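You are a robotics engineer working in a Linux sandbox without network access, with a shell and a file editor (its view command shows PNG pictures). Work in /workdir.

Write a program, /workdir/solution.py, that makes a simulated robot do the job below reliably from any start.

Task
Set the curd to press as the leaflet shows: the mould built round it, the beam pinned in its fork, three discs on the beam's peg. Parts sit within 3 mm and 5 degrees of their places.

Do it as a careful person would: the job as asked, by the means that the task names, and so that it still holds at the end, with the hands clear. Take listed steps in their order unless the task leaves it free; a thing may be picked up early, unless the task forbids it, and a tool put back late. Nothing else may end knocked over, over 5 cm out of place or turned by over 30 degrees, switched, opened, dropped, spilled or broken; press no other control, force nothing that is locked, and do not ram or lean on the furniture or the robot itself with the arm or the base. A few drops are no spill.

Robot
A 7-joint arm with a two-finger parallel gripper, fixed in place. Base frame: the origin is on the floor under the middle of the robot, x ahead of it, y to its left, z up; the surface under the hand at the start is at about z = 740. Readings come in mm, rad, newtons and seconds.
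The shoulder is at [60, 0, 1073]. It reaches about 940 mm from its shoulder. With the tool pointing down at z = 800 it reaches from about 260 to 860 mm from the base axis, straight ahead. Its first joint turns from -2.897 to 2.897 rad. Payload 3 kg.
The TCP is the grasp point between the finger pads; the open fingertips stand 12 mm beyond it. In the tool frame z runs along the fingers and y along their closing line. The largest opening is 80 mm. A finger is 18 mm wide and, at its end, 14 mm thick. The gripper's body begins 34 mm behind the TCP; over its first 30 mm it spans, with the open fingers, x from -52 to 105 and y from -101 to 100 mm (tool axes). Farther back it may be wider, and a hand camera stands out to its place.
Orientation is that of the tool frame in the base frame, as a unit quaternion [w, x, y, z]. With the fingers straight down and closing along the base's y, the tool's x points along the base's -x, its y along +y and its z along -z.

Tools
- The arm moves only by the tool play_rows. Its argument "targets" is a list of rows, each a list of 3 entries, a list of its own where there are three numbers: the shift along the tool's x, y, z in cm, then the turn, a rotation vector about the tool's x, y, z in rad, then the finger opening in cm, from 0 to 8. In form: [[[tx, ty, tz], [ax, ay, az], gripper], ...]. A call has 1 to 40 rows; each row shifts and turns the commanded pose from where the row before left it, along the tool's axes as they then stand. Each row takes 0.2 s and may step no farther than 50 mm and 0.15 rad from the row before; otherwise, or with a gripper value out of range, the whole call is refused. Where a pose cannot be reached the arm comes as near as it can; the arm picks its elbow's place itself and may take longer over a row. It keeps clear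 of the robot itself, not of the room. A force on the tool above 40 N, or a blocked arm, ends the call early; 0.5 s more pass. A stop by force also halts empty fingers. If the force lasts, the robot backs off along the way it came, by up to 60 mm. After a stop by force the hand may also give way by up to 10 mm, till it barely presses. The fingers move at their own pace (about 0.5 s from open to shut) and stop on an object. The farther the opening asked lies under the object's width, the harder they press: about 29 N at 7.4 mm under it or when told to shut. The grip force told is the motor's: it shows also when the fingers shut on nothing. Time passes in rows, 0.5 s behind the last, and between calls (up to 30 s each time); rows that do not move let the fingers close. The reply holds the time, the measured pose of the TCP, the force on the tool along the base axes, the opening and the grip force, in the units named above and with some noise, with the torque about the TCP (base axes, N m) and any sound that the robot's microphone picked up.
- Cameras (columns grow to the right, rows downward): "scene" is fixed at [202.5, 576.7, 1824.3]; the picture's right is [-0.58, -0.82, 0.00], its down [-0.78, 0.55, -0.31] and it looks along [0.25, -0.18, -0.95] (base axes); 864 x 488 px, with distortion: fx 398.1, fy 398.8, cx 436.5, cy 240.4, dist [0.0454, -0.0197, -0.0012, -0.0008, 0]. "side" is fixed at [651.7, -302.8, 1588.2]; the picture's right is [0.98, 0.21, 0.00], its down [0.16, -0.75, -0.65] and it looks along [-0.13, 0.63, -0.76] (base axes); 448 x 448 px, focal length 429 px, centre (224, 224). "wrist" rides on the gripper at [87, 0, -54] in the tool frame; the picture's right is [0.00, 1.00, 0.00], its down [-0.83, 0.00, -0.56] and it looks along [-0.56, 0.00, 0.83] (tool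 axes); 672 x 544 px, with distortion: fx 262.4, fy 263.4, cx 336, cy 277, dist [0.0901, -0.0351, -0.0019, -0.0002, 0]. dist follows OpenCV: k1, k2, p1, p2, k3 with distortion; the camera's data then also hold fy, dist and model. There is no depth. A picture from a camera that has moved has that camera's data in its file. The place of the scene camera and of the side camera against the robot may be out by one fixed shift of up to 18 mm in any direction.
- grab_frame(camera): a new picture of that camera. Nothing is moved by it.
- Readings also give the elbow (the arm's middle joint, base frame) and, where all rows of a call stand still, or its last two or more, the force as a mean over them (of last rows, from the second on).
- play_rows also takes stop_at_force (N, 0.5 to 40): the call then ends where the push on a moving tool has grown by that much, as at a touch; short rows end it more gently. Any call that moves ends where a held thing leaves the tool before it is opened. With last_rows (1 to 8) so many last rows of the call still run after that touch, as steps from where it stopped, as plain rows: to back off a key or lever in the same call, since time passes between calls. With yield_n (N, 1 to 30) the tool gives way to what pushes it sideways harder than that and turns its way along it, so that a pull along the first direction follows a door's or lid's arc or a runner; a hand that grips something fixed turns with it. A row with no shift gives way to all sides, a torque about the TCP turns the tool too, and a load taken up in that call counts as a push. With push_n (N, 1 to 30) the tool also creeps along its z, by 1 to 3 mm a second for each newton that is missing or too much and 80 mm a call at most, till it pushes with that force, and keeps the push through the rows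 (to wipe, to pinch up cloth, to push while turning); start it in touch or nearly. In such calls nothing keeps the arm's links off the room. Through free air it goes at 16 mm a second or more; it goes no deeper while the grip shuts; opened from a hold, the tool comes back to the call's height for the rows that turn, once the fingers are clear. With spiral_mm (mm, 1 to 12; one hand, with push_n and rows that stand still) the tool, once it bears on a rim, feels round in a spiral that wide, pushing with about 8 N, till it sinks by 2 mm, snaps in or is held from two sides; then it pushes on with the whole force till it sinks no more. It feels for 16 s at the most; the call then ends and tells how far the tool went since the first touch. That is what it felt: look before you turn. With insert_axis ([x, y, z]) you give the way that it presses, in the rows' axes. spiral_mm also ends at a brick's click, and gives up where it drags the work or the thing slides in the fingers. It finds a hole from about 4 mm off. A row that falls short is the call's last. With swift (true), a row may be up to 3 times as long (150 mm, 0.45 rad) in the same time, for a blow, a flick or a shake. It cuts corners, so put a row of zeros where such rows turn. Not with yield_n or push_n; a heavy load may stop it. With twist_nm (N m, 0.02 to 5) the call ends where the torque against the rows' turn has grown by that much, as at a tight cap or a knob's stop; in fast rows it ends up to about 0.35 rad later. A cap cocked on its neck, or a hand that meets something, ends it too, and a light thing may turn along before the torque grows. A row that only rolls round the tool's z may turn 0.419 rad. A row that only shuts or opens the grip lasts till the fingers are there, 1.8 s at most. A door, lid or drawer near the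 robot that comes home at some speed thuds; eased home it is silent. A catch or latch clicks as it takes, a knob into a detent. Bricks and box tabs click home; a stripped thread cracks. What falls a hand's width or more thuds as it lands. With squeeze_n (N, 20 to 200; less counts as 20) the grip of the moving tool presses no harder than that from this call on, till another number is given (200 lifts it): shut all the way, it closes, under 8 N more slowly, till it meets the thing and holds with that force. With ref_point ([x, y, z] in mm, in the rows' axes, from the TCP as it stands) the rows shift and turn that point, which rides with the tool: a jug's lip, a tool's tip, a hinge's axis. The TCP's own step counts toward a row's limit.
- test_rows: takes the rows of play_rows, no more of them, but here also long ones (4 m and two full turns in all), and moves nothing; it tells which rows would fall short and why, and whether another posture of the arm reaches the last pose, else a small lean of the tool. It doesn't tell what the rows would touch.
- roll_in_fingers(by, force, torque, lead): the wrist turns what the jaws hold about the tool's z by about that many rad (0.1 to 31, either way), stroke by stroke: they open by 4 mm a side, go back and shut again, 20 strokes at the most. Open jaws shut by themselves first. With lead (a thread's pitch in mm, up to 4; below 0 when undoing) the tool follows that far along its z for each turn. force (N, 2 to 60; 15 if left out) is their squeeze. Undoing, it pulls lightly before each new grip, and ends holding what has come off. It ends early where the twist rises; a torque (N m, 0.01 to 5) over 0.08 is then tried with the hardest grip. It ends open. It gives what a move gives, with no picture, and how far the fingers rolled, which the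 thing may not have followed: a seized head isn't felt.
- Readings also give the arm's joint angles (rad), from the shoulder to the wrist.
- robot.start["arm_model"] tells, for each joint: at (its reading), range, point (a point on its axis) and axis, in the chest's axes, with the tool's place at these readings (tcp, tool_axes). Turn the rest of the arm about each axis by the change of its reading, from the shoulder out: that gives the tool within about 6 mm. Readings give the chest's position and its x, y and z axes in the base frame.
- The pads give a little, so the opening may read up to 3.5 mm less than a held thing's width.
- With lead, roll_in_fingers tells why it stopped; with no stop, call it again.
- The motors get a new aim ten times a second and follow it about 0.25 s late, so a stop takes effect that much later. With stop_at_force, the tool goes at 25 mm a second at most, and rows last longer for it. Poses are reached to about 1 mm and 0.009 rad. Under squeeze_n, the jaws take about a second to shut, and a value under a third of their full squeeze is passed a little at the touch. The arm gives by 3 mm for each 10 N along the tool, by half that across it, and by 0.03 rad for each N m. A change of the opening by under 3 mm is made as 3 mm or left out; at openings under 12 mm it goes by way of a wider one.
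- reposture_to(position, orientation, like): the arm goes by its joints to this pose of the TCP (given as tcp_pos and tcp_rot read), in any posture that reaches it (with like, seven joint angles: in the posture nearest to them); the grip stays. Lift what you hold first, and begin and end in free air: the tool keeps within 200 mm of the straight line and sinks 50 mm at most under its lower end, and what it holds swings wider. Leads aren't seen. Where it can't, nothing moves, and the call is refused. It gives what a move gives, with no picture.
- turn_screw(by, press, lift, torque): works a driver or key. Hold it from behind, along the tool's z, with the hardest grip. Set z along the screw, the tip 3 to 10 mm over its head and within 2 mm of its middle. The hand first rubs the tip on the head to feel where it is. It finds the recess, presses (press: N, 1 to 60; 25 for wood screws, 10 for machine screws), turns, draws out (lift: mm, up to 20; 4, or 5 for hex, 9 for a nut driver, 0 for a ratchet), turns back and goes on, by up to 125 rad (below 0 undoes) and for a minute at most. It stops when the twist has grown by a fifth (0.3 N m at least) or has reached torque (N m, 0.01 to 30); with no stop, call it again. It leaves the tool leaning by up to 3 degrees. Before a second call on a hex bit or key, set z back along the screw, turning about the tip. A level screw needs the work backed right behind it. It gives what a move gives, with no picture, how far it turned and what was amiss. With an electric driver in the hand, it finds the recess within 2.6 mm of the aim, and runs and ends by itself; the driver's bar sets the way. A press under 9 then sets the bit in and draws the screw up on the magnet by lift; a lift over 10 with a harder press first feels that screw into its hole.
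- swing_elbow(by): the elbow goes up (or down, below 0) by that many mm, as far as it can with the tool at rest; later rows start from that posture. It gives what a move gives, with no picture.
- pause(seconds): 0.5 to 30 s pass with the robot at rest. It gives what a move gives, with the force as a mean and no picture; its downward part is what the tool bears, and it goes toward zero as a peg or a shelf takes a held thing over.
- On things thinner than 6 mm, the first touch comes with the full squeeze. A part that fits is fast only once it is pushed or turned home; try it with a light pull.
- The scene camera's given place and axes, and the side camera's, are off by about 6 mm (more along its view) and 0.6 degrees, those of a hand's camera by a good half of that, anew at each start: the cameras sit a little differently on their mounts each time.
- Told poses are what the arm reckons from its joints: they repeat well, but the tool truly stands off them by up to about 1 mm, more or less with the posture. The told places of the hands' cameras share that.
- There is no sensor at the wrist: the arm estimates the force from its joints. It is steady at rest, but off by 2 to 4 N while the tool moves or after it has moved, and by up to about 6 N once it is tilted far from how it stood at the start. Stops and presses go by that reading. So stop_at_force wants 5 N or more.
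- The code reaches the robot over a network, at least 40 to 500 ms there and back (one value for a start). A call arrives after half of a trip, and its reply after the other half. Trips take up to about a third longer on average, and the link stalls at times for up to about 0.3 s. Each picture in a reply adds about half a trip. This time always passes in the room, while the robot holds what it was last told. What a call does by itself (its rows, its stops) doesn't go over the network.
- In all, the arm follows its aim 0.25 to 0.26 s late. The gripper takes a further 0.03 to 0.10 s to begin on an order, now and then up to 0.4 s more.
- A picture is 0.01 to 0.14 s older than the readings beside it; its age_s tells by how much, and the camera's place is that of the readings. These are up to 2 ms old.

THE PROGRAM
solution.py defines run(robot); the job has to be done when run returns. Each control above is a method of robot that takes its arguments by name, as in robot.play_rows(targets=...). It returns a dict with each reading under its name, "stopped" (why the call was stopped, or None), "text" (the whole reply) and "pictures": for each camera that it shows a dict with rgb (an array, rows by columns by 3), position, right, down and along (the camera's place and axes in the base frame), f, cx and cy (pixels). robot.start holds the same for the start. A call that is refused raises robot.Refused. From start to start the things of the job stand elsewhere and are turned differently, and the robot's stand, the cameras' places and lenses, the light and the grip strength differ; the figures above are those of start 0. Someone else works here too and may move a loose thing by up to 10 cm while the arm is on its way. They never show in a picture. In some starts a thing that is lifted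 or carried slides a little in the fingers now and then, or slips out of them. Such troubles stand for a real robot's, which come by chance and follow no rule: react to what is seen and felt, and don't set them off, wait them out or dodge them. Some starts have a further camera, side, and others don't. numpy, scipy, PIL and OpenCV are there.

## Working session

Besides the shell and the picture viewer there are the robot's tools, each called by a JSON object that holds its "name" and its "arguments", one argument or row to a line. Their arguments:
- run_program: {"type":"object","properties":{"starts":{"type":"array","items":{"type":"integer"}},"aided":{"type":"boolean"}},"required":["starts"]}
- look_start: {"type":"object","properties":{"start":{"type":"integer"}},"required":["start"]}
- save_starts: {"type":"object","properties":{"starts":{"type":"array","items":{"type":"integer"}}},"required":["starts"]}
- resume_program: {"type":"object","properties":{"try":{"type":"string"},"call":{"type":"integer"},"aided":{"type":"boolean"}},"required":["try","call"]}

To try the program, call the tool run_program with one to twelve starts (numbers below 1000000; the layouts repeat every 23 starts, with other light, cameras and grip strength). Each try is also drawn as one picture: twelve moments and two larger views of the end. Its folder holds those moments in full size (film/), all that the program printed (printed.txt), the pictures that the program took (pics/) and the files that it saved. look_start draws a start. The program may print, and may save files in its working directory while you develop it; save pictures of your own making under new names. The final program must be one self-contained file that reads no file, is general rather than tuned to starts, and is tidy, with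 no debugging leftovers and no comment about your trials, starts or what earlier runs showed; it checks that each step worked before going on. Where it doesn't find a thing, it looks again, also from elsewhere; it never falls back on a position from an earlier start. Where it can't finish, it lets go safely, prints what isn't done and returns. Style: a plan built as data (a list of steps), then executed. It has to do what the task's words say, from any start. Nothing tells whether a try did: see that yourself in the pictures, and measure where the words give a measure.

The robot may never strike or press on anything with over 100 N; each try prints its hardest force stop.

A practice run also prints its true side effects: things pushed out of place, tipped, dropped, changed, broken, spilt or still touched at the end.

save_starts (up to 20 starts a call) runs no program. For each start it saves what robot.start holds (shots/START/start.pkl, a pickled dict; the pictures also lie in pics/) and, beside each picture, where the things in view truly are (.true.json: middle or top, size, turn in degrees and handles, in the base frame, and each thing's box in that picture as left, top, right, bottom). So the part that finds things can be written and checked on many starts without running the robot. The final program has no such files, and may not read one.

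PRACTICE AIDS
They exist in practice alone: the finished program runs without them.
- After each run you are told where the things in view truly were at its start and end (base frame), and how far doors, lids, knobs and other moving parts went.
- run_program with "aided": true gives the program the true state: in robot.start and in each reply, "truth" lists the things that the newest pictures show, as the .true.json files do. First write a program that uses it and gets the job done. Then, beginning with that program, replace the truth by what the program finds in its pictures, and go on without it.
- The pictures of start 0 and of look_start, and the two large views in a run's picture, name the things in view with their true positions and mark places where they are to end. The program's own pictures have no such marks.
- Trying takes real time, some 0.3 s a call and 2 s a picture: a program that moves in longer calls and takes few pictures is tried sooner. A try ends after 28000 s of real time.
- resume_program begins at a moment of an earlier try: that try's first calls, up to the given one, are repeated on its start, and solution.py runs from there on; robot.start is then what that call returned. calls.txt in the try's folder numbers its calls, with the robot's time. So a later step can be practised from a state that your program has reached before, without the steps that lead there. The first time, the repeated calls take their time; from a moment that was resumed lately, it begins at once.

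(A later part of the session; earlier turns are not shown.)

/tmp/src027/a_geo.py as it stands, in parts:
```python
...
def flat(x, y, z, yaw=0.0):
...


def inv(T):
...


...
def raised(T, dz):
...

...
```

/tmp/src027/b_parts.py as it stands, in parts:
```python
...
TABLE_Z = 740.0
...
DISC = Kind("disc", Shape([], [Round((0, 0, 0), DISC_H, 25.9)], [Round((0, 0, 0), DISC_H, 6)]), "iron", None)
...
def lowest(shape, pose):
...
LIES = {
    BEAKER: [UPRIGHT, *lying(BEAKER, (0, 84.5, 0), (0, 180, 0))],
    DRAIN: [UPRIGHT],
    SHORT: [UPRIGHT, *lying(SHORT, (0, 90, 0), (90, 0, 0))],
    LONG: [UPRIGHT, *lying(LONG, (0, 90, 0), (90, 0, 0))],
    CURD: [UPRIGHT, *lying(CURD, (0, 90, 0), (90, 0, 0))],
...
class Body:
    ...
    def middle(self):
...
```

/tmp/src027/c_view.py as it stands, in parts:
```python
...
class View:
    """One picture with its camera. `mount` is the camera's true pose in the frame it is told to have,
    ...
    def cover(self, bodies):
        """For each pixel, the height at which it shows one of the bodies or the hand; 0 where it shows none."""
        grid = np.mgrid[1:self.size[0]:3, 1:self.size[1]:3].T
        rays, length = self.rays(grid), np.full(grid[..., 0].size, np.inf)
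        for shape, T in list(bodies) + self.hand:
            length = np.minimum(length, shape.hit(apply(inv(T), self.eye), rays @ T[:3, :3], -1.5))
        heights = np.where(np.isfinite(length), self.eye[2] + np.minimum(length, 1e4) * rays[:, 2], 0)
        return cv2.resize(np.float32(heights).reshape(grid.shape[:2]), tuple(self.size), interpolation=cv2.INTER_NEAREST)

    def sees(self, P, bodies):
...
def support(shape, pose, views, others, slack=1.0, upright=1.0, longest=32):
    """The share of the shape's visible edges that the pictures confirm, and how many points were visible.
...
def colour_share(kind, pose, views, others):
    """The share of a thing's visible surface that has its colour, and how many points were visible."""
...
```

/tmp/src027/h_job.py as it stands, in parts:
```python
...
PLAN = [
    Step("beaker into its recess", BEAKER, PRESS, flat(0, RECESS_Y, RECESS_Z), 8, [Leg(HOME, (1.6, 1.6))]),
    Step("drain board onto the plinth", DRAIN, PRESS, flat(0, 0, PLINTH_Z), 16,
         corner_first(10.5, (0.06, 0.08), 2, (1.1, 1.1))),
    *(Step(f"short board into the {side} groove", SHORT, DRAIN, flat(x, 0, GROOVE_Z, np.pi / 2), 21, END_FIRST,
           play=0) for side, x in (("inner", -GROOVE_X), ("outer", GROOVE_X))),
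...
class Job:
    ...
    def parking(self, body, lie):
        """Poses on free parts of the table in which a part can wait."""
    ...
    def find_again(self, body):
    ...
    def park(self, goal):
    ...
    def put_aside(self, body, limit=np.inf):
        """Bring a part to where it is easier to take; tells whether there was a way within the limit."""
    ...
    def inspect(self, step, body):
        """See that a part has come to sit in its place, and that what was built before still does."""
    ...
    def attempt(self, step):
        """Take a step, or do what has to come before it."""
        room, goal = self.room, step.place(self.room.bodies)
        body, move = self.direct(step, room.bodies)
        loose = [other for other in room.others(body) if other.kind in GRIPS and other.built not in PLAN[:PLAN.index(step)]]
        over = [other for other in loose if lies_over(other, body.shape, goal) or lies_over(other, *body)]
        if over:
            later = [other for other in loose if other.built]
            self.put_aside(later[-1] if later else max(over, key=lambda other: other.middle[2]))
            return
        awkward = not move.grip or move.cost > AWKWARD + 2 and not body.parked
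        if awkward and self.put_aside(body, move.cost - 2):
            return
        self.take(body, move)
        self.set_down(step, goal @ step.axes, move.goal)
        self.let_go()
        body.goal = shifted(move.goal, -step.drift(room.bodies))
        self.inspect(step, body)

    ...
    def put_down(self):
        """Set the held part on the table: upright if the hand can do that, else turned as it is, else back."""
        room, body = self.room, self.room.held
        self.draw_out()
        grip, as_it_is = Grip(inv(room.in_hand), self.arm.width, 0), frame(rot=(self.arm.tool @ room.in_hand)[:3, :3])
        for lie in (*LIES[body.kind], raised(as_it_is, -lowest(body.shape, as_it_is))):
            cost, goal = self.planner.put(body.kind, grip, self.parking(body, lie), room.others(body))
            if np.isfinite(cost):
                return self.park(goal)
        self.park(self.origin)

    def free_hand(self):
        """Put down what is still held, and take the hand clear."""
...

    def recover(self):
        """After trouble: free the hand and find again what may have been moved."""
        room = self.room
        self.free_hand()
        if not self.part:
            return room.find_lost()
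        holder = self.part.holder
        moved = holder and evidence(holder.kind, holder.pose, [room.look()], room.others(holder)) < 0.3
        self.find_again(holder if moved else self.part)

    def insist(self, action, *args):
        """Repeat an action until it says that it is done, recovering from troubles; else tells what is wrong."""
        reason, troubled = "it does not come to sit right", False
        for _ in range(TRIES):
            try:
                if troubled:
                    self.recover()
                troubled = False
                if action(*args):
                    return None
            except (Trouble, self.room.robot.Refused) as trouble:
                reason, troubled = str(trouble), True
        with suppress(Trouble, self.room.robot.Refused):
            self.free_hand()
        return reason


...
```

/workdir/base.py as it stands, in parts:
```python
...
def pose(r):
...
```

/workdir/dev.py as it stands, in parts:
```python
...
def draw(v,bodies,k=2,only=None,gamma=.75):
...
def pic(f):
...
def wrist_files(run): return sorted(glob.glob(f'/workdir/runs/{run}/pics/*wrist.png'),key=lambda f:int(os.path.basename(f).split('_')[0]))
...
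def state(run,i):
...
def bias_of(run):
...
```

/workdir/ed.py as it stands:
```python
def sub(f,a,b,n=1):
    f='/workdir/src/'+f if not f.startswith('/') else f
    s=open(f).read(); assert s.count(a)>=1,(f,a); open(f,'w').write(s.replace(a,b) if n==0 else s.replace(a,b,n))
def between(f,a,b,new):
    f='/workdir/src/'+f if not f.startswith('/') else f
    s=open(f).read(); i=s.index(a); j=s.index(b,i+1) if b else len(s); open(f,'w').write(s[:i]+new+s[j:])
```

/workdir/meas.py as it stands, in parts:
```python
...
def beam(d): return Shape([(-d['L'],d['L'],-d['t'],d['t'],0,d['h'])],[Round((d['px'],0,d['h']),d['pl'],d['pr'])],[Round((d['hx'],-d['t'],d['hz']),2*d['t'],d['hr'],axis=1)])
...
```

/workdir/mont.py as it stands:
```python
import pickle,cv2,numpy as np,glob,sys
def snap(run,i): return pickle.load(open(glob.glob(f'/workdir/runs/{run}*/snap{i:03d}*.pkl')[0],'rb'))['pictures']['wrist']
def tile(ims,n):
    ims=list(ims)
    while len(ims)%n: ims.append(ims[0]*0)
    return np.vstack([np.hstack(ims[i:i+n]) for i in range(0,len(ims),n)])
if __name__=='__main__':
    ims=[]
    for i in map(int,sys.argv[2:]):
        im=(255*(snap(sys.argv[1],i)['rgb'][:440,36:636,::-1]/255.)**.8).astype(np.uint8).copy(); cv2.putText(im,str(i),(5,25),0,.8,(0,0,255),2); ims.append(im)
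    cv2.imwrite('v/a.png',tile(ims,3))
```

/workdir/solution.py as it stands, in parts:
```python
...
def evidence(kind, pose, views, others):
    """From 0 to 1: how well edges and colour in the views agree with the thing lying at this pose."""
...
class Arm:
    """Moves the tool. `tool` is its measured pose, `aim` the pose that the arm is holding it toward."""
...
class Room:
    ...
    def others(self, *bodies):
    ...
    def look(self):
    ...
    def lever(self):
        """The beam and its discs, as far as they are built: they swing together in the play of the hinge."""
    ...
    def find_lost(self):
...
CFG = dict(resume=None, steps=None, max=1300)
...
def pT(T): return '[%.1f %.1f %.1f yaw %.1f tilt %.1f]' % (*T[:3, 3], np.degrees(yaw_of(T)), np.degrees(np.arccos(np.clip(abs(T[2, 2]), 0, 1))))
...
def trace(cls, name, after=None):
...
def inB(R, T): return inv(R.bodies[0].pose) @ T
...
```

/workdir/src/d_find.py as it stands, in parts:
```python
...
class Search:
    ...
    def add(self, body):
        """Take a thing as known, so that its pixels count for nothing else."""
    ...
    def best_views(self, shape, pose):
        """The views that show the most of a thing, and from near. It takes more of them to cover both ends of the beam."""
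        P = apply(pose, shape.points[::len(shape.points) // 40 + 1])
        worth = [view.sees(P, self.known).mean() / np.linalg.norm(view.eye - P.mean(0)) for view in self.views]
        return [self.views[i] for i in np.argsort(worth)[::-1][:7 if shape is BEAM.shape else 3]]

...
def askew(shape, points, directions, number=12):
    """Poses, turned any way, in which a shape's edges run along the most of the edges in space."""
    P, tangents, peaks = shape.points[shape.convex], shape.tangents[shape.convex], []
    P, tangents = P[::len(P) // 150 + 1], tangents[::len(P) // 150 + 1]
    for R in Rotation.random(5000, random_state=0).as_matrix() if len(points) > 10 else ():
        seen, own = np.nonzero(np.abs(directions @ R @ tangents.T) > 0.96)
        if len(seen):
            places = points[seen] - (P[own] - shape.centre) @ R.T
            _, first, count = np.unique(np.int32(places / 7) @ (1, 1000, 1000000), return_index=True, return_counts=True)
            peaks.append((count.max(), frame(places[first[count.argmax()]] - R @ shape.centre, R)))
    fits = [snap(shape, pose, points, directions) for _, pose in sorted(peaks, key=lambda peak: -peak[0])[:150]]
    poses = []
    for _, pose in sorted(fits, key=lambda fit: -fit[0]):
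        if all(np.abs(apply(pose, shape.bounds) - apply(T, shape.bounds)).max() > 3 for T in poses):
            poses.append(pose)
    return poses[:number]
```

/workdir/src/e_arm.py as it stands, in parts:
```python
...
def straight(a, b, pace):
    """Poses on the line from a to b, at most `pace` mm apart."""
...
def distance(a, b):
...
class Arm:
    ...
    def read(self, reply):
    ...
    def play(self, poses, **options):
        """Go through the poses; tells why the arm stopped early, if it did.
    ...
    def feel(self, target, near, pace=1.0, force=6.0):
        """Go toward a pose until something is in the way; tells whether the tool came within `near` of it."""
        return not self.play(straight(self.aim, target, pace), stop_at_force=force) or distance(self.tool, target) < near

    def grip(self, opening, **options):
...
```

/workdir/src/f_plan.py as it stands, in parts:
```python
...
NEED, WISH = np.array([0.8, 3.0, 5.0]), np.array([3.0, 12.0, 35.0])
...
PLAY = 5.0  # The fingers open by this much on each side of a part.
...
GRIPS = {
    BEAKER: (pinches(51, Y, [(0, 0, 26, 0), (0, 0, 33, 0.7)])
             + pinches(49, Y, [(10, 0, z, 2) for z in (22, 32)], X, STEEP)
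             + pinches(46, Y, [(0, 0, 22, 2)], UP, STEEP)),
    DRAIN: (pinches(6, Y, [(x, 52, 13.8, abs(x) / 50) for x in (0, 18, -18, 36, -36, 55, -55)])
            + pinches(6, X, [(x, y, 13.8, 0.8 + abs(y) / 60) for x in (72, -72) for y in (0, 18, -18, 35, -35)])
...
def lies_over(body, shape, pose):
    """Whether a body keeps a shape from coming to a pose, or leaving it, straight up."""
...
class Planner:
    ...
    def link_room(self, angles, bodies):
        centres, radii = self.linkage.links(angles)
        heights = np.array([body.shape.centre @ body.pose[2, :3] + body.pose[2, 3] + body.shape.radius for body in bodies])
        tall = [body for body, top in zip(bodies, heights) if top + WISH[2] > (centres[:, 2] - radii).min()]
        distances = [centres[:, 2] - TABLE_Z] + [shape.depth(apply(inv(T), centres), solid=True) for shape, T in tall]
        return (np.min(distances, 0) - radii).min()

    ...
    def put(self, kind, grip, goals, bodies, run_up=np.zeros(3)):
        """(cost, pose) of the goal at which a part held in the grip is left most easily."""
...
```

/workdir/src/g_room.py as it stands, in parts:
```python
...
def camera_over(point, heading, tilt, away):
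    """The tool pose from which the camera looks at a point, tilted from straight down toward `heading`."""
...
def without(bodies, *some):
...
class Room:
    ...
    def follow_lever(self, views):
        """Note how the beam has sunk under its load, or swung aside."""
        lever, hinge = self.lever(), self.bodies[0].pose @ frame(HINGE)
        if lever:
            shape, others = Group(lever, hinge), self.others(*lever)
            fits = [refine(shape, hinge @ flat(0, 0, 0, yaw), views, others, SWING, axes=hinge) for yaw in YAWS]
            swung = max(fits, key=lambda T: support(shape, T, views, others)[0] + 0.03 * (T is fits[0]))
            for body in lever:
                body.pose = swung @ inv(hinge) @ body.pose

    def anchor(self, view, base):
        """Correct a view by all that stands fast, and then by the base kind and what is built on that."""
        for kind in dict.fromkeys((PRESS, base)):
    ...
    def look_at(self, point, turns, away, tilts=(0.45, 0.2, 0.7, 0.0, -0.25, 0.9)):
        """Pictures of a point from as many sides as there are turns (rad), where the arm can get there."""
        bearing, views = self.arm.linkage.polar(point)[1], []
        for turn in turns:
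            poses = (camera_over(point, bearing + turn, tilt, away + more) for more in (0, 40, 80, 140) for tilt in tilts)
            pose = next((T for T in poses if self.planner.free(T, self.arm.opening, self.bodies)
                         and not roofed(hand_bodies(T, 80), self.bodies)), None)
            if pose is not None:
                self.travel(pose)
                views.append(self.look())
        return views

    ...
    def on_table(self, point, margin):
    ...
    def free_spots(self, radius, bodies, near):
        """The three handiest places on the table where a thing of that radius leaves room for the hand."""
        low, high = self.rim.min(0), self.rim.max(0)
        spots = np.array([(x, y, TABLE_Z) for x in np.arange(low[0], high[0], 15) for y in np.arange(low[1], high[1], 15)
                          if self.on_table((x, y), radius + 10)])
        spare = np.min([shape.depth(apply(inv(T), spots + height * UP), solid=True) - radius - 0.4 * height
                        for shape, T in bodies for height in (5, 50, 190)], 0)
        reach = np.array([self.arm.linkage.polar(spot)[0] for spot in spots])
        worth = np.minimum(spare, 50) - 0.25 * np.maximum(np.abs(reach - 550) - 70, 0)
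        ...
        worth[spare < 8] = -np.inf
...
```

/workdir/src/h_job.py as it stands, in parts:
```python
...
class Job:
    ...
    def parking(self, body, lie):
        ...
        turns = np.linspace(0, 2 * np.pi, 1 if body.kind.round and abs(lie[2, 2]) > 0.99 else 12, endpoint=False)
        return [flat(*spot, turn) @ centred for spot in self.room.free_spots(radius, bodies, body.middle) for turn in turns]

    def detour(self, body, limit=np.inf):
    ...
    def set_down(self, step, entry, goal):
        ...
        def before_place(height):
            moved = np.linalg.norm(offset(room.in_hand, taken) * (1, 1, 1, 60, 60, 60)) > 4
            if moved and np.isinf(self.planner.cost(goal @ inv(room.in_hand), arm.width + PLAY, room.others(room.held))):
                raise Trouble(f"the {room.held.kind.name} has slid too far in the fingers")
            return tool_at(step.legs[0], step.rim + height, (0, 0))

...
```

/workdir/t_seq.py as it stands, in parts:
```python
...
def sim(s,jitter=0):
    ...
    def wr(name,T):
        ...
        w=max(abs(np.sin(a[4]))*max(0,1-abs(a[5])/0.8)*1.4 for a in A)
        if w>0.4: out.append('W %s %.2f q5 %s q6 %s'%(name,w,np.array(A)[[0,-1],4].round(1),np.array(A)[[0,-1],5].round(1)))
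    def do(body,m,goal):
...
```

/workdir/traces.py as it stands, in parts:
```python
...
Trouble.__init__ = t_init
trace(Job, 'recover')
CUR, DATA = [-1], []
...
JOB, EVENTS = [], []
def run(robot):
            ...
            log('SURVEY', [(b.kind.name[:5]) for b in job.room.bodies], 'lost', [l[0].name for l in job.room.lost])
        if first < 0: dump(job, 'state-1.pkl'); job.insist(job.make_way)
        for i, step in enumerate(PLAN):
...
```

```bash
cd /workdir; cat > /tmp/e.py <<'E'
from ed import *
between('h_job.py','    def recover(self):','    def insist(','''    def recover(self):
        """After trouble: free the hand, find again what may have been moved, and see that the press is unharmed."""
        room = self.room
        self.free_hand()
        if self.part:
            holder = self.part.holder
            moved = holder and evidence(holder.kind, holder.pose, [room.look()], room.others(holder)) < 0.3
            self.find_again(holder if moved else self.part)
        else:
            room.find_lost()
        for body in [body for body in room.bodies[1:] if body.built][-1:]:
            self.inspect(body.built, body)

''')
sub('/workdir/traces.py',"        if first < 0: dump","        if CFG.get('recover'): job.recover()\n        if first < 0: dump")
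sub('/workdir/traces.py',"trace(Job, 'recover')","trace(Job, 'recover'); trace(Arm, 'reposture'); trace(Room, 'follow_lever', lambda R, r, v: R.lever() and pT(inB(R, R.lever()[0].pose)))\n_rp = Arm.reposture\ndef rp(self, T): EVENTS.append('%d:reposture' % CUR[0]); return _rp(self, T)\nArm.reposture = rp")
E
PYTHONPATH=. python3 /tmp/e.py; sed -n 944,956p runs/027_start72/log.txt | cut -c1-150; ./mk.sh 027_start72 13; echo "CFG['recover']=True" >> solution.py
```

```text
   #558 picture 165
 >measure disc 
 <measure [510.0 -41.7 740.1 yaw 15.0 tilt 0.0] ev 0.85
   #559 t1331 play 5  -> [502.4 -36.4 798. ] F[ 0.2  2.  -0.3] w62.6 g0 stopped in row 5: the arm was blocked (forearm on something outside); cp is no
 TROUBLE the arm stopped on its way (stopped in row 5: the arm was blocked (forearm on something outside); the commanded pose is now the measured one)
 >recover
   #560 t1332 play 3  -> [502.5 -36.3 798.1] F[0.1 1.1 0.5] w62.6 g0 {'hardest press of base, trunk or arm so far': '46 N', 'stops so far': 2}
   #561 t1334 play 10  -> [502.1 -35.8 857.5] F[-1.2  2.9 -2.3] w62.6 g0 {'hardest press of base, trunk or arm so far': '46 N', 'stops so far': 2}
   #562 t1336 play 3  -> [502.1 -35.8 857.5] F[-1.2  3.1 -2.2] w79.6 g0 {'hardest press of base, trunk or arm so far': '46 N', 'stops so far': 2}
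 >find disc  
   #563 t1344 play 35  -> [569.5 -62.4 961.2] F[-0.9  0.6  0.4] w79.6 g0 {'hardest press of base, trunk or arm so far': '46 N', 'stops so far': 2}
   #564 picture 166
    TRUTH short mould board [532.0, 126.0, 837.0] 0.0 2
call 489
2307 solution.py
```

{"name": "resume_program", "arguments": {
  "try": "027_start72",
  "call": 562,
  "aided": true
}}

```text
start 72: the program ran to its end; ended at 2055 s after 278 calls; force stops 0; side effects: none; picture: runs/029_start72/film.png
truly, at the start (base frame, mm): whey beaker middle [740.0, 54.0, 762.0], turned -60.0 degrees; drain board middle [616.0, 476.0, 752.0], turned -9.0 degrees; short mould board middle [428.0, 485.0, 779.0], turned 5.0 degrees; short mould board middle [424.0, 523.0, 779.0], turned 5.0 degrees; curd bundle middle [658.0, 175.0, 762.0], turned 99.0 degrees; long mould board middle [421.0, 560.0, 776.0], turned 5.0 degrees; long mould board middle [417.0, 598.0, 776.0], turned 5.0 degrees; pressing board middle [629.0, -96.0, 755.0], turned 40.0 degrees; pressing peg middle [356.0, -268.0, 761.0], turned -125.0 degrees; press beam middle [342.0, 283.0, 774.0], turned -90.0 degrees; hinge pin middle [427.0, -163.0, 762.0], turned -71.0 degrees; iron disc middle [376.0, -20.0, 746.0], turned 54.0 degrees; iron disc middle [507.0, -1.0, 746.0], turned -33.0 degrees; iron disc middle [478.0, -253.0, 746.0], turned -53.0 degrees
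truly, at the end (base frame, mm): whey beaker middle [437.0, 175.0, 768.0], turned -45.0 degrees; drain board middle [519.0, 176.0, 808.0], turned -90.0 degrees; short mould board middle [531.0, 225.0, 835.0], turned 0.0 degrees; short mould board middle [531.0, 127.0, 835.0], turned 0.0 degrees; curd bundle middle [531.0, 177.0, 831.0], turned 90.0 degrees; long mould board middle [563.0, 176.0, 839.0], turned 90.0 degrees; long mould board middle [499.0, 176.0, 839.0], turned 90.0 degrees; pressing board middle [530.0, 177.0, 868.0], turned 90.0 degrees; pressing peg middle [530.0, 177.0, 891.0], turned -64.0 degrees; press beam middle [530.0, 189.0, 947.0], turned -90.0 degrees; hinge pin middle [522.0, 335.0, 925.0], turned -90.0 degrees; iron disc middle [530.0, 49.0, 951.0], turned 93.0 degrees; iron disc middle [530.0, 49.0, 963.0], turned 4.0 degrees; iron disc middle [530.0, 50.0, 939.0], turned 59.0 degrees; pin rest middle [416.0, -135.0, 752.0], turned -71.0 degrees
DONE ['-1:unbuilt disc', '-1:unbuilt disc', '-1:unbuilt disc', '13:the disc is not where it was', '13:slid 7/11', '13:the disc has slid too far in the fingers', '13:slid 7/9', '13:the disc has slid too far in the fingers', '13:slid 9/35', '13:slid 6/34', '13:slid 5/37', '13:the disc has slid too far in the fingers']
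```

```bash
cd /workdir; grep -v '^   #' runs/029_start72/log.txt | grep -v '>measure\|>set_down\|>let_go\|>inspect\|>follow' | awk '/feel False/{n++; if(n<=3||n%10==0)print; next}{n=0;print}' | cut -c1-170 | head -170
```

```text
 >recover
    TRUTH whey beaker [437.0, 175.0, 768.0] -45.0 0
    TRUTH drain board [519.0, 176.0, 808.0] -90.0 0
    TRUTH short mould board [532.0, 225.0, 836.0] 0.0 1
    TRUTH short mould board [532.0, 126.0, 837.0] 0.0 2
    TRUTH curd bundle [532.0, 177.0, 831.0] 90.0 0
    TRUTH long mould board [564.0, 176.0, 839.0] 90.0 1
    TRUTH long mould board [500.0, 176.0, 840.0] 90.0 2
    TRUTH pressing board [534.0, 177.0, 868.0] 90.0 0
    TRUTH pressing peg [534.0, 176.0, 891.0] -63.0 0
    TRUTH press beam [535.0, 190.0, 947.0] -88.0 1
    TRUTH hinge pin [523.0, 335.0, 925.0] -90.0 90
    TRUTH iron disc [540.0, 50.0, 951.0] 71.0 1
    TRUTH iron disc [510.0, -41.0, 746.0] -40.0 0
    TRUTH iron disc [541.0, 50.0, 939.0] 8.0 1
    TRUTH pin rest [416.0, -135.0, 752.0] -71.0 0
    TRUTH leaflet [894.0, 144.0, 873.0] -91.0 0
 <follow_lever [-14.7 5.0 172.3 yaw 2.0 tilt 0.3]
  judge short board True True ev 0.78 miss (0.9 -0.3 2.0 | 0.0 1.2 0.0) views 3
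  judge long board True True ev 0.88 miss (0.6 -0.7 2.0 | -0.5 1.0 0.1) views 3
  judge pressing board True True ev 0.83 miss (2.7 0.2 0.7 | -0.6 -0.2 -0.0) views 3
  judge pressing peg True True ev 0.76 miss (3.1 0.0 0.4 | -0.1 0.2 0.0) views 3
 <follow_lever [-14.6 4.9 172.4 yaw 2.1 tilt 0.4]
 <inspect built False
STEP 13 disc 3 onto the beam's peg after call 503
 direct cost 0.8 grip [ 0.    0.   17.28] lean 35 open 63.0
 >detour disc 
 <detour disc cost 1.2 grip [ 0.    0.   17.28] lean 35 open 63.0 [553.9 -151.4 740.0 yaw 165.0 tilt 0.0]
 >take disc 
 TROUBLE the disc is not where it was
 >recover
 >find disc  
 >fallen disc 
 <fallen 0.85 [541.0 49.5 933.0 yaw 129.3 tilt 0.5]
 <find True [541.0 49.5 933.0 yaw 129.3 tilt 0.5]
    TRUTH board rack [422.0, 541.0, 750.0] 5.0 0
 <follow_lever [-14.6 4.6 172.5 yaw 1.9 tilt 0.5]
  judge short board True True ev 0.87 miss (0.5 -0.6 0.6 | 0.3 0.5 0.5) views 3
  judge long board True True ev 0.95 miss (0.3 -0.3 1.8 | -0.3 1.2 0.1) views 3
 <inspect built True
 direct cost 0.8 grip [ 0.    0.   17.28] lean 35 open 63.0
 >detour disc 
 <detour disc cost 1.1 grip [ 0.    0.   17.28] lean 35 open 63.0 [553.9 -151.4 740.0 yaw 165.0 tilt 0.0]
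 >take disc 
 <measure [541.0 49.5 933.0 yaw 159.3 tilt 0.5] ev 0.00
 <measure [541.0 49.5 933.0 yaw 159.3 tilt 0.5] ev 0.00
    TRUTH short mould board [531.0, 126.0, 835.0] 0.0 0
    TRUTH iron disc [540.0, 49.0, 1016.0] 71.0 1
    TRUTH iron disc [541.0, 49.0, 1004.0] 8.0 1
 check_hand False 0.82 still 0.82 change (0.4 -0.1 0.3 | -0.0 -0.0 -0.0) skew@tool (0.0 0.0 0.0 | 0.0 0.0 0.0)
    TRUTH iron disc [540.0, 49.0, 1036.0] 71.0 1
    TRUTH iron disc [541.0, 49.0, 1024.0] 8.0 1
 check_hand True 0.83 still 0.83 change (0.2 -0.1 -0.1 | -0.0 -0.0 -0.0) skew@tool (0.0 0.0 0.0 | 0.0 0.0 0.0)
    TRUTH iron disc [553.0, -151.0, 855.0] 77.0 0
    TRUTH iron disc [554.0, -151.0, 843.0] 14.0 0
 check_hand True 1.00 still 1.00 change (1.6 0.1 -7.2 | 0.0 -11.2 0.0) skew@tool (0.0 0.0 0.0 | 0.0 0.0 0.0)
 TROUBLE the disc has slid too far in the fingers
 >recover
 >put_down
    TRUTH iron disc [553.0, -151.0, 875.0] 77.0 0
    TRUTH iron disc [554.0, -152.0, 863.0] 14.0 0
 check_hand True 0.98 still 0.98 change (0.0 0.0 -0.0 | 0.0 0.0 0.0) skew@tool (0.0 0.0 0.0 | 0.0 0.0 0.0)
    TRUTH iron disc [540.0, 50.0, 1026.0] 71.0 11
    TRUTH iron disc [539.0, 50.0, 1014.0] 8.0 11
 check_hand True 1.02 still 1.02 change (0.0 0.1 -0.0 | 0.0 0.0 0.0) skew@tool (0.0 0.0 0.0 | 0.0 0.0 0.0)
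    TRUTH iron disc [539.0, 50.0, 961.0] 73.0 8
    TRUTH iron disc [539.0, 50.0, 949.0] 8.0 8
 check_hand True 1.02 still 1.06 change (6.4 -0.0 -2.1 | 0.0 9.0 0.0) skew@tool (0.0 0.0 0.0 | 0.0 0.0 0.0)
 TROUBLE the disc has slid too far in the fingers
 >recover
 >put_down
    TRUTH press beam [531.0, 190.0, 947.0] -90.0 1
    TRUTH iron disc [530.0, 54.0, 1023.0] 52.0 2
    TRUTH iron disc [532.0, 51.0, 939.0] 63.0 1
 check_hand False 0.62 still 0.65 change (8.5 0.0 1.4 | 0.0 34.7 0.0) skew@tool (0.0 0.0 0.0 | 0.0 0.0 0.0)
    TRUTH iron disc [531.0, 54.0, 1043.0] 52.0 2
 check_hand True 1.01 still 0.99 change (-1.4 -0.0 5.6 | -0.0 -33.7 -0.0) skew@tool (0.0 0.0 0.0 | 0.0 0.0 0.0)
    TRUTH iron disc [542.0, 49.0, 1017.0] 53.0 13
 check_hand True 1.01 still 1.01 change (-1.2 0.0 1.6 | 0.0 -0.0 0.0) skew@tool (0.0 0.0 0.0 | 0.0 0.0 0.0)
    TRUTH curd bundle [530.0, 177.0, 831.0] 90.0 0
    TRUTH pressing board [530.0, 177.0, 868.0] 90.0 0
    TRUTH pressing peg [529.0, 177.0, 891.0] -65.0 1
    TRUTH press beam [524.0, 190.0, 947.0] -92.0 1
    TRUTH iron disc [543.0, 48.0, 959.0] 61.0 57
    TRUTH iron disc [518.0, 50.0, 939.0] 59.0 1
 check_hand False 0.68 still 0.71 change (4.4 -0.1 -1.2 | -0.0 37.3 -0.0) skew@tool (0.0 0.0 0.0 | 0.0 0.0 0.0)
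 TROUBLE the disc has slid too far in the fingers
 >recover
 >put_down
    TRUTH iron disc [543.0, 48.0, 1024.0] 61.0 57
 check_hand True 1.17 still 1.17 change (3.0 0.0 -3.6 | -0.0 19.7 0.0) skew@tool (0.0 0.0 0.0 | 0.0 0.0 0.0)
    TRUTH iron disc [556.0, -151.0, 854.0] 57.0 36
 check_hand True 1.18 still 1.18 change (-0.9 -0.0 1.7 | -0.0 -2.3 0.0) skew@tool (0.0 0.0 0.0 | 0.0 0.0 0.0)
    TRUTH iron disc [554.0, -151.0, 776.0] 57.0 38
 check_hand True 1.21 still 1.21 change (-0.0 0.0 0.0 | -0.0 0.0 0.0) skew@tool (0.0 0.0 0.0 | 0.0 0.0 0.0)
  feel False part [325.3 20.2 16.9 yaw -110.6 tilt 38.0]
  feel False part [325.2 20.2 16.9 yaw -110.6 tilt 38.0]
    TRUTH iron disc [553.0, -150.0, 746.0] 53.0 0
 <follow_lever [-14.7 -1.8 171.0 yaw -0.6 tilt 1.1]
  judge beam True True ev 0.97 miss (-5.5 0.3 -0.2 | 0.6 -0.5 -2.2) views 3
 <inspect built True
 direct cost 0.8 grip [ 0.    0.   17.28] lean 35 open 63.0
 >take disc 
 TROUBLE the disc is not where it was
 >recover
 >find disc  
 >fallen disc 
 <fallen 0.65 [518.6 50.4 933.4 yaw -153.4 tilt 0.9]
    TRUTH clamp disc [545.0, -600.0, 749.0] -90.0 0
    TRUTH relish pot [440.0, -680.0, 774.0] -80.0 0
 >fallen disc 
 <fallen 0.33 [511.0 -41.6 751.2 yaw 0.2 tilt 3.0]
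 <find True [518.6 50.4 933.4 yaw -153.4 tilt 0.9]
 <follow_lever [-14.7 -5.7 172.6 yaw -2.2 tilt 0.5]
 <inspect built True
 direct cost 1.0 grip [ 0.   0.  17.2] lean 45 open 63.0
 >take disc 
 <measure [518.4 50.4 933.4 yaw 11.7 tilt 0.9] ev 0.84
 <measure [518.3 50.3 933.4 yaw 12.1 tilt 0.9] ev 0.75
    TRUTH iron disc [519.0, 50.0, 1004.0] 59.0 1
 check_hand True 1.14 still 1.14 change (-0.2 0.1 -0.3 | 0.0 0.0 0.0) skew@tool (0.0 0.0 0.0 | 0.0 0.0 0.0)
    TRUTH iron disc [520.0, 49.0, 1014.0] 59.0 1
 check_hand True 1.07 still 1.07 change (-0.1 -0.1 -0.3 | -0.0 0.0 -0.0) skew@tool (0.0 0.0 0.0 | 0.0 0.0 0.0)
    TRUTH iron disc [520.0, 49.0, 994.0] 59.0 1
 check_hand True 1.06 still 1.06 change (0.0 -0.0 -0.0 | 0.0 0.0 0.0) skew@tool (-0.0 0.1 -0.5 | 0.1 0.0 -0.0)
  feel True part [125.6 -10.9 202.0 yaw 102.8 tilt 0.6]
  feel True part [124.7 -1.0 193.0 yaw 102.7 tilt 0.7]
    TRUTH press beam [529.0, 190.0, 947.0] -90.0 1
    TRUTH iron disc [529.0, 50.0, 939.0] 59.0 1
 <follow_lever [-15.0 -1.5 172.6 yaw -0.4 tilt 0.5]
  judge disc False True ev 0.86 miss (-1.6 0.0 -0.4 | 0.1 -0.0 -0.0) views 3
 <inspect built True
 direct cost 0.0 grip [ 0.  0. 14.] lean 38 open 63.0
 >take disc 
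 TROUBLE the disc is not where it was
 >recover
 >find disc  
 >fallen disc 
 <fallen 0.96 [553.3 -150.3 739.9 yaw 4.6 tilt 0.4]
 <find True [553.3 -150.3 739.9 yaw 4.6 tilt 0.4]
 <follow_lever [-15.1 -1.5 172.5 yaw -0.4 tilt 0.5]
 <inspect built True
 direct cost 0.9 grip [ 0.    0.   15.21] lean -8 open 63.0
 >take disc 
 <measure [553.1 -150.5 739.9 yaw -39.6 tilt 0.4] ev 0.85
 <measure [553.0 -150.4 740.0 yaw -36.8 tilt 0.4] ev 0.79
    TRUTH iron disc [553.0, -150.0, 841.0] 53.0 0
 check_hand True 1.14 still 1.14 change (0.1 0.0 -0.1 | -0.0 -0.1 0.0) skew@tool (0.0 0.0 0.0 | 0.0 0.0 0.0)
    TRUTH iron disc [527.0, 50.0, 1011.0] 93.0 1
 check_hand True 1.20 still 1.20 change (0.8 -0.0 2.6 | 0.0 0.0 -0.0) skew@tool (0.0 0.0 0.0 | 0.0 0.0 0.0)
    TRUTH iron disc [529.0, 49.0, 995.0] 93.0 1
 check_hand True 1.19 still 1.19 change (-0.0 0.0 -0.0 | 0.0 -0.0 -0.0) skew@tool (-0.6 0.2 -0.9 | 0.1 -0.0 -0.1)
  feel True part [125.7 -1.9 214.1 yaw 89.6 tilt 0.4]
  feel True part [125.5 -0.7 204.7 yaw 89.6 tilt 0.4]
    TRUTH iron disc [531.0, 49.0, 951.0] 93.0 1
 <follow_lever [-15.0 -0.7 172.3 yaw -0.1 tilt 0.5]
  judge disc False True ev 0.62 miss (0.1 -0.7 -0.8 | 0.2 -0.0 0.0) views 3
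 <inspect built True
 direct none
 >detour disc 
 <detour disc none None
 >slide disc
 >slide disc  
 <slide False
 TROUBLE there is no way to grip the disc
 >recover
 >find disc  
 >fallen disc 
 <fallen 0.95 [510.0 -41.2 740.1 yaw 48.0 tilt 0.3]
 <find True [510.0 -41.2 740.1 yaw 48.0 tilt 0.3]
```

```bash
cd /workdir; grep -v '^   #' runs/029_start72/log.txt | grep -v '>measure\|>set_down\|>let_go\|>inspect\|>follow' | tail -22 | cut -c1-250; grep -n -B12 -m1 "TROUBLE" runs/029_start72/log.txt | cut -c1-150; grep -c "# Q" runs/029_start72/log.txt; grep "# Q" runs/029_start72/log.txt | awk 'NR%8==0' | cut -c1-120 | head -30
```

```text
 >find disc  
 >fallen disc 
 <fallen 0.95 [510.0 -41.2 740.1 yaw 48.0 tilt 0.3]
 <find True [510.0 -41.2 740.1 yaw 48.0 tilt 0.3]
 <follow_lever [-14.8 -0.6 172.4 yaw -0.0 tilt 0.4]
 <inspect built True
 direct cost 1.5 grip [ 0.   0.  17.2] lean 45 open 63.0
 >take disc 
 <measure [509.4 -41.0 740.1 yaw -41.9 tilt 0.3] ev 0.93
 <measure [509.4 -41.2 740.3 yaw -41.4 tilt 0.3] ev 0.72
    TRUTH iron disc [509.0, -41.0, 841.0] -40.0 0
 check_hand True 1.06 still 1.06 change (0.1 0.0 -0.1 | 0.0 0.0 0.0) skew@tool (0.0 0.0 0.0 | 0.0 0.0 0.0)
    TRUTH iron disc [531.0, 49.0, 1015.0] 1.0 1
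 check_hand True 1.08 still 1.08 change (0.0 -0.0 -0.0 | 0.0 0.0 0.0) skew@tool (0.0 0.0 0.0 | 0.0 0.0 0.0)
 check_hand True 1.05 still 1.05 change (0.0 0.0 -0.0 | 0.0 0.0 0.0) skew@tool (0.4 0.2 -0.9 | 0.1 0.0 -0.0)
  feel True part [125.4 -1.4 226.6 yaw 89.7 tilt 0.5]
  feel True part [125.1 0.1 217.4 yaw 89.6 tilt 0.6]
    TRUTH iron disc [530.0, 49.0, 963.0] 4.0 1
 <follow_lever [-14.8 -0.8 172.5 yaw -0.1 tilt 0.4]
  judge disc False True ev 0.82 miss (-0.2 -0.1 -0.7 | 0.2 -0.1 -0.0) views 3
 <inspect built True
DONE None ['-1:unbuilt disc', '-1:unbuilt disc', '-1:unbuilt disc', '13:the disc is not where it was', '13:slid 7/11', '13:the disc has slid too far in the fingers', '13:slid 7/9', '13:the disc has slid too far in the fingers', '13:slid 9/35', '13:sl
42- <follow_lever [-14.6 4.9 172.4 yaw 2.1 tilt 0.4]
43- <inspect built False
44-STEP 13 disc 3 onto the beam's peg after call 503
45- direct cost 0.8 grip [ 0.    0.   17.28] lean 35 open 63.0
46- >detour disc 
47- <detour disc cost 1.2 grip [ 0.    0.   17.28] lean 35 open 63.0 [553.9 -151.4 740.0 yaw 165.0 tilt 0.0]
48- >take disc 
49-   #504 t1398 play 33  -> [ 541.    49.2 1030.5] F[-1.4  0.3  1. ] w79.6 g0 {'hardest press of base, trunk or arm so far': '46 N', 'stops so far': 
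50-   #505 t1400 play 3  -> [ 541.    49.3 1030.5] F[-1.4  0.4  1. ] w62.6 g0 {'hardest press of base, trunk or arm so far': '46 N', 'stops so far': 2
51-   #506 t1401 play 2  -> [ 540.8   49.1 1029.6] F[-3.9 -0.8  1.1] w62.6 g0 {'hardest press of base, trunk or arm so far': '46 N', 'stops so far': 2
52-   #507 picture 6
53- >measure disc 
54: TROUBLE the disc is not where it was
31
   # Q [ 0.14 -0.02  0.49  2.24  0.01  0.81 -0.01] planned [ 0.63 -0.02  0.    2.25 -0.    0.81 -0.  ]
   # Q [ 0.18  0.12  0.37  2.05  0.07  0.98 -1.61] planned [ 0.55  0.11  0.    2.05  0.12  0.98 -1.65]
   # Q [-0.44 -0.23  0.55  2.52  0.18  0.68 -0.02] planned [ 0.11 -0.19  0.    2.52 -0.01  0.67  0.12]
```

```bash
cd /workdir; ls runs/029_start72/pics | head -20; rm -f v/a.png; cat > /tmp/q.py <<'E'
from dev import *
run='029_start72'; F=wrist_files(run); print(len(F),F[:8])
B,M,tab=state(run,13)
v=View(pic(F[6] if '000_' in F[0] else F[5]),62.6,M,tab,bias_of('027_start72'))
for b in B:
    if b.kind is DISC:
        O=[o for o in B if o is not b]
        print(b.pose[:3,3].round(1),b.built,support(b.shape,b.pose,[v],O),colour_share(DISC,b.pose,[v],O))
cv2.imwrite('v/a.png',draw(v,B,2))
E
./py /tmp/q.py
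```

```text
617_wrist.json
617_wrist.png
620_wrist.json
620_wrist.png
622_wrist.json
622_wrist.png
625_wrist.json
625_wrist.png
628_wrist.json
628_wrist.png
632_wrist.json
632_wrist.png
637_wrist.json
637_wrist.png
639_wrist.json
639_wrist.png
642_wrist.json
642_wrist.png
644_wrist.json
644_wrist.png
100 ['/workdir/runs/029_start72/pics/617_wrist.png', '/workdir/runs/029_start72/pics/620_wrist.png', '/workdir/runs/029_start72/pics/622_wrist.png', '/workdir/runs/029_start72/pics/625_wrist.png', '/workdir/runs/029_start72/pics/628_wrist.png', '/workdir/runs/029_start72/pics/632_wrist.png', '/workdir/runs/029_start72/pics/637_wrist.png', '/workdir/runs/029_start72/pics/639_wrist.png']
[541.   49.3 932.6] None (np.float64(1.0), np.float64(31.0)) (0.0, 0)
[510.3 -41.3 752.1] None (np.float64(0.9381893675638353), np.float64(127.0)) (np.float32(0.9717687), 150)
[539.8  49.9 944.5] None (np.float64(0.827163467504408), np.float64(112.0)) (np.float32(0.95559174), 138)
```

View /workdir/v/a.png

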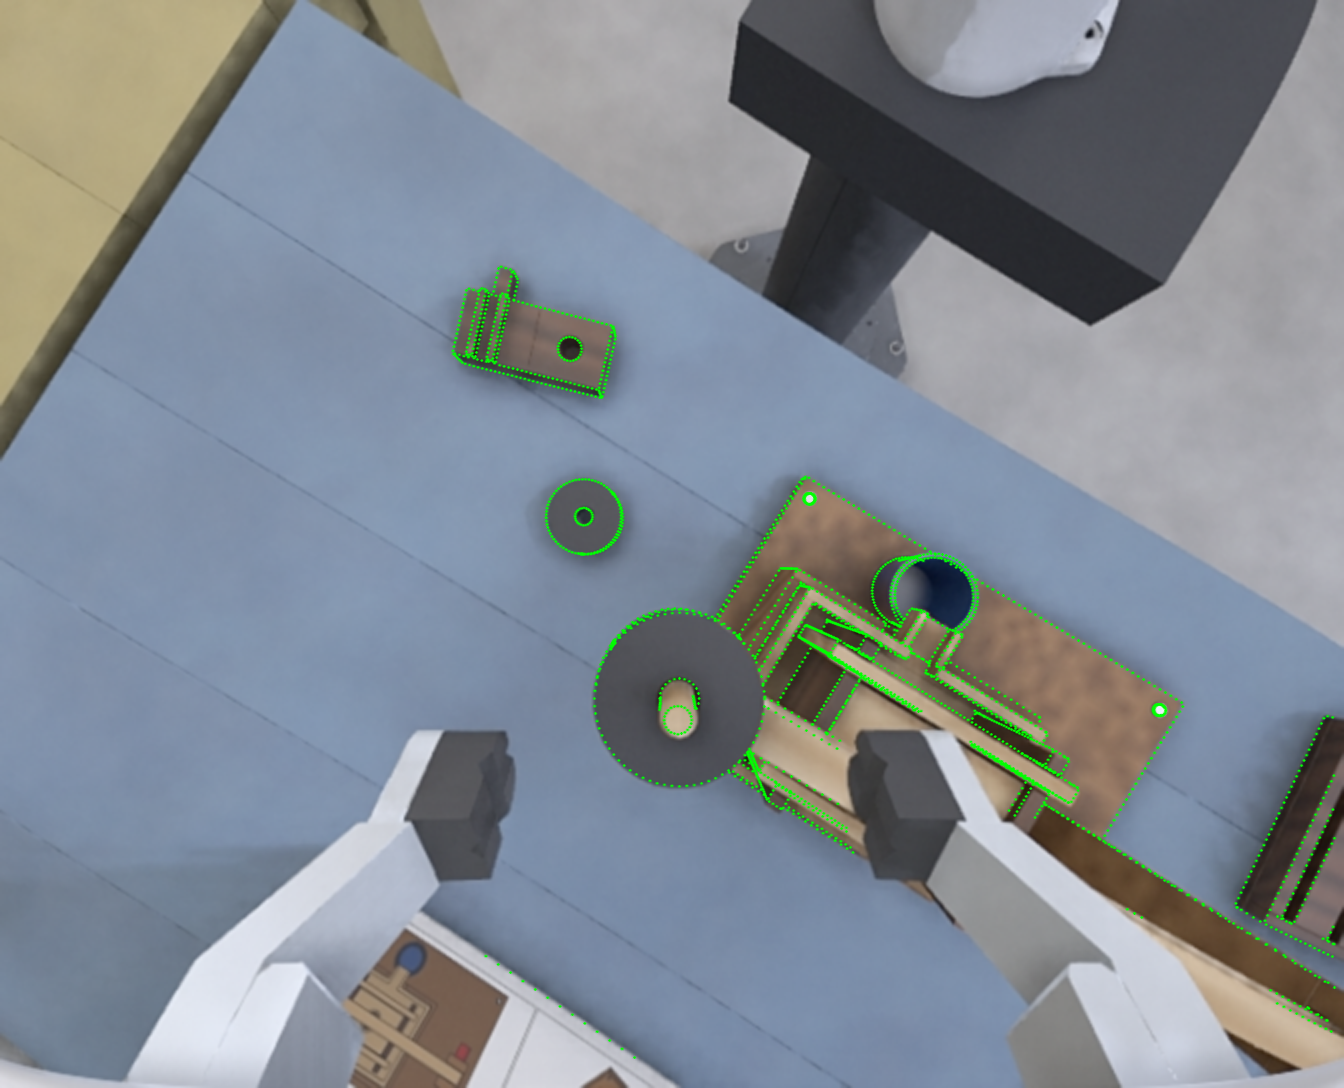

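```bash
cd /workdir; cat > /tmp/e.py <<'E'
from ed import *
between('h_job.py','        loose = [other for other in room.others(body) if other.kind in GRIPS','        awkward = ','''        loose = [part for part in room.bodies if part.kind in GRIPS and part.built not in PLAN[:PLAN.index(step)]]
        over = [part for part in without(loose, body) if lies_over(part, body.shape, goal) or lies_over(part, *body)]
        if over:
            later = [part for part in loose if part.built]
            over += [part for part in loose if any(lies_over(part, *lower) for lower in over)]
            self.put_aside(later[-1] if later else max(over, key=lambda part: part.middle[2]))
            return
''')
sub('g_room.py','''            for body in lever:
                body.pose = swung @ inv(hinge) @ body.pose
''','''            for body in lever:
                body.pose = swung @ inv(hinge) @ body.pose
                if body.kind is DISC:
                    body.goal = swung @ inv(hinge) @ body.goal
''')
between('h_job.py','        for lie in (*LIES[body.kind], raised(as_it_is','        self.park(self.origin)','''        lies = (*LIES[body.kind], raised(as_it_is, -lowest(body.shape, as_it_is)))
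        for drop, lie in product((0, 8, 20), lies):
            goals = [raised(goal, drop) for goal in self.parking(body, lie)]
            cost, goal = self.planner.put(body.kind, grip, goals, room.others(body))
            if np.isfinite(cost):
                return self.park(goal)
''')
E
PYTHONPATH=. python3 /tmp/e.py; sed -n '/def put_down/,/def free_hand/p' src/h_job.py
sed -i 's/if w>0.4: out/if w>0.9: out/' t_seq.py
(./py t_seq.py 0 1 2 3 4 5 6 7 8 9 10 11 > /tmp/s1.txt 2>&1 &  ./py t_seq.py 12 13 14 15 16 17 18 19 20 21 22 > /tmp/s2.txt 2>&1; wait) > /dev/null 2>&1 &
```

```text
    def put_down(self):
        """Set the held part on the table: upright if the hand can do that, else turned as it is, else back."""
        room, body = self.room, self.room.held
        self.draw_out()
        grip, as_it_is = Grip(inv(room.in_hand), self.arm.width, 0), frame(rot=(self.arm.tool @ room.in_hand)[:3, :3])
        lies = (*LIES[body.kind], raised(as_it_is, -lowest(body.shape, as_it_is)))
        for drop, lie in product((0, 8, 20), lies):
            goals = [raised(goal, drop) for goal in self.parking(body, lie)]
            cost, goal = self.planner.put(body.kind, grip, goals, room.others(body))
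            if np.isfinite(cost):
                return self.park(goal)
        self.park(self.origin)

    def free_hand(self):
```

```bash
cd /workdir; cat src/[a-h]_*.py > /tmp/all.py; awk 'length>120{print FILENAME":"FNR": "length}' src/*.py; python3 - <<'E'
import ast,re
s=open('/tmp/all.py').read(); t=ast.parse(s)
names=set()
for n in ast.walk(t):
    if isinstance(n,(ast.FunctionDef,ast.ClassDef)): names.add(n.name)
    if isinstance(n,ast.Name) and isinstance(n.ctx,ast.Store): names.add(n.id)
    if isinstance(n,ast.Attribute) and isinstance(n.ctx,ast.Store): names.add(n.attr)
    if isinstance(n,ast.arg): names.add(n.arg)
print([n for n in names if len(re.findall(r'\b'+n+r'\b',s))<2])
E
python3 -m pyflakes /tmp/all.py 2>&1 | head; python3 -m pycodestyle --max-line-length=120 /tmp/all.py 2>&1 | head -5
```

```text
src/c_view.py:120: 121
src/d_find.py:84: 123
src/d_find.py:278: 121
src/e_arm.py:188: 121
src/f_plan.py:143: 123
src/g_room.py:102: 122
src/g_room.py:219: 121
src/h_job.py:180: 124
src/h_job.py:345: 121
['__iter__']
python3.13: No module named pyflakes
python3.13: No module named pycodestyle
```

```bash
cd /workdir; cat > /tmp/e.py <<'E'
from ed import *
sub('c_view.py','''        return cv2.resize(np.float32(heights).reshape(grid.shape[:2]), tuple(self.size), interpolation=cv2.INTER_NEAREST)
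''','''        heights = np.float32(heights).reshape(grid.shape[:2])
        return cv2.resize(heights, tuple(self.size), interpolation=cv2.INTER_NEAREST)
''')
sub('d_find.py','"""The views that show the most of a thing, and from near. It takes more of them to cover both ends of the beam."""','"""The views that show the most of a thing, and from near. The long beam takes more of them."""')
sub('d_find.py','''            _, first, count = np.unique(np.int32(places / 7) @ (1, 1000, 1000000), return_index=True, return_counts=True)
''','''            cells = np.int32(places / 7) @ (1, 1000, 1000000)
            _, first, count = np.unique(cells, return_index=True, return_counts=True)
''')
sub('e_arm.py','''        return not self.play(straight(self.aim, target, pace), stop_at_force=force) or distance(self.tool, target) < near
''','''        touched = self.play(straight(self.aim, target, pace), stop_at_force=force)
        return not touched or distance(self.tool, target) < near
''')
sub('f_plan.py','''        heights = np.array([body.shape.centre @ body.pose[2, :3] + body.pose[2, 3] + body.shape.radius for body in bodies])
        tall = [body for body, top in zip(bodies, heights) if top + WISH[2] > (centres[:, 2] - radii).min()]
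''','''        floor = (centres[:, 2] - radii).min() - WISH[2]
        tall = [body for body in bodies if body.middle[2] + body.shape.radius > floor]
''')
sub('g_room.py','''            poses = (camera_over(point, bearing + turn, tilt, away + more) for more in (0, 40, 80, 140) for tilt in tilts)
''','''            poses = (camera_over(point, bearing + turn, tilt, away + more)
                     for more, tilt in product((0, 40, 80, 140), tilts))
''')
sub('g_room.py','''        spots = np.array([(x, y, TABLE_Z) for x in np.arange(low[0], high[0], 15) for y in np.arange(low[1], high[1], 15)
                          if self.on_table((x, y), radius + 10)])
''','''        spots = product(np.arange(low[0], high[0], 15), np.arange(low[1], high[1], 15), [TABLE_Z])
        spots = np.array([spot for spot in spots if self.on_table(spot, radius + 10)])
''')
sub('h_job.py','''        return [flat(*spot, turn) @ centred for spot in self.room.free_spots(radius, bodies, body.middle) for turn in turns]
''','''        spots = self.room.free_spots(radius, bodies, body.middle)
        return [flat(*spot, turn) @ centred for spot, turn in product(spots, turns)]
''')
sub('h_job.py','''            if moved and np.isinf(self.planner.cost(goal @ inv(room.in_hand), arm.width + PLAY, room.others(room.held))):
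''','''            tool = goal @ inv(room.in_hand)
            if moved and np.isinf(self.planner.cost(tool, arm.width + PLAY, room.others(room.held))):
''')
E
PYTHONPATH=. python3 /tmp/e.py; awk 'length>120{print FILENAME":"FNR": "length}' src/*.py; ./mk.sh; sleep 420; cat /tmp/s1.txt /tmp/s2.txt | cut -c1-400
```

```text
2317 solution.py
0 93s disc>1.0(l-8 r0 [ 0  0 15]); |; drain board 4.2(l8 r0 [-26 -52  27]); W short board pick 1.05 q5 [-1.2 -0.7] q6 [0.2 0.3]
1 67s |
2 110s curd>4.2(l16 r0 [20  0 43]); |; drain board 5.1(l16 r0 [-36  52  28])
3 117s curd>1.0(l0 r0 [ 0  0 41]); disc>0.9(l0 r0 [ 0  0 14]); |
12 76s |; drain board 5.1(l16 r0 [-36  52  28])
13 79s |
14 76s |
15 110s disc>0.9(l8 r0 [ 0  0 15]); |
```

```bash
sleep 570; cat /tmp/s1.txt /tmp/s2.txt | cut -c1-400
```

```text
0 93s disc>1.0(l-8 r0 [ 0  0 15]); |; drain board 4.2(l8 r0 [-26 -52  27]); W short board pick 1.05 q5 [-1.2 -0.7] q6 [0.2 0.3]
1 67s |
2 110s curd>4.2(l16 r0 [20  0 43]); |; drain board 5.1(l16 r0 [-36  52  28])
3 117s curd>1.0(l0 r0 [ 0  0 41]); disc>0.9(l0 r0 [ 0  0 14]); |
4 64s |
5 166s pressing board>2.9(l35 r0 [ 0  0 30]); CLASP 3.2(l25 r0 [ 0  0 31]) skew 10; DRAG disc [ 64. -64.   0.] (array([-0.23,  0.23, -0.94]), np.float64(45.0)); disc>2.8(l0 r0 [ 0  0 17]); |; drain board 4.1(l8 r0 [  0 -68  22]); W short board pick 0.93 q5 [-1.1 -0.7] q6 [0.2 0.3]
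6 75s |; beaker 5.2(l25 r0 [ 0  0 48]); drain board 7.2(l-8 r6 [ 26 -52  27])
7 108s curd>0.9(l0 r0 [ 0  0 41]); disc>1.4(l8 r0 [ 0  0 15]); |; drain board 5.0(l16 r6 [-36  52  28]); W short board pick 0.94 q5 [-1.  -0.6] q6 [0.2 0.3]
8 113s curd>2.0(l-16 r0 [10  0 43]); |
9 84s |
12 76s |; drain board 5.1(l16 r0 [-36  52  28])
13 79s |
14 76s |
15 110s disc>0.9(l8 r0 [ 0  0 15]); |
16 146s pressing peg>4.2(l-1 r0 [-5  0 21]); |
17 117s disc>1.5(l0 r0 [ 0  0 17]); |; drain board 5.2(l16 r11 [72  0 28])
18 90s |
19 65s |
20 87s |; drain board 5.4(l16 r0 [-36  52  28])
21 133s DRAG drain board [-60.   0.   0.] (array([ 0.25,  0.22, -0.94]), np.float64(69.0)); |; drain board 4.6(l25 r0 [ 72 -35  29]); W drain board put 1.13 q5 [-1.  -0.3] q6 [0.  0.2]
```

```bash
sleep 330; tail -n 2 /tmp/s1.txt /tmp/s2.txt | cut -c1-400; pgrep -f t_seq
```

```text
==> /tmp/s1.txt <==
10 139s pressing board>2.4(l25 r0 [ 0  0 30]); CLASP 8.6(l45 r0 [ 0  0 44]) skew 30; curd put NOIK; |; drain board 4.3(l25 r6 [36 52 29])
11 99s disc>0.9(l0 r0 [ 0  0 14]); |; drain board 7.5(l24 r11 [-26 -52  29])

==> /tmp/s2.txt <==
21 133s DRAG drain board [-60.   0.   0.] (array([ 0.25,  0.22, -0.94]), np.float64(69.0)); |; drain board 4.6(l25 r0 [ 72 -35  29]); W drain board put 1.13 q5 [-1.  -0.3] q6 [0.  0.2]
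22 200s DRAG disc [ 23. -55.   0.] (array([-0.12,  0.3 , -0.94]), np.float64(23.0)); disc>2.1(l8 r0 [ 0  0 15]); |
```

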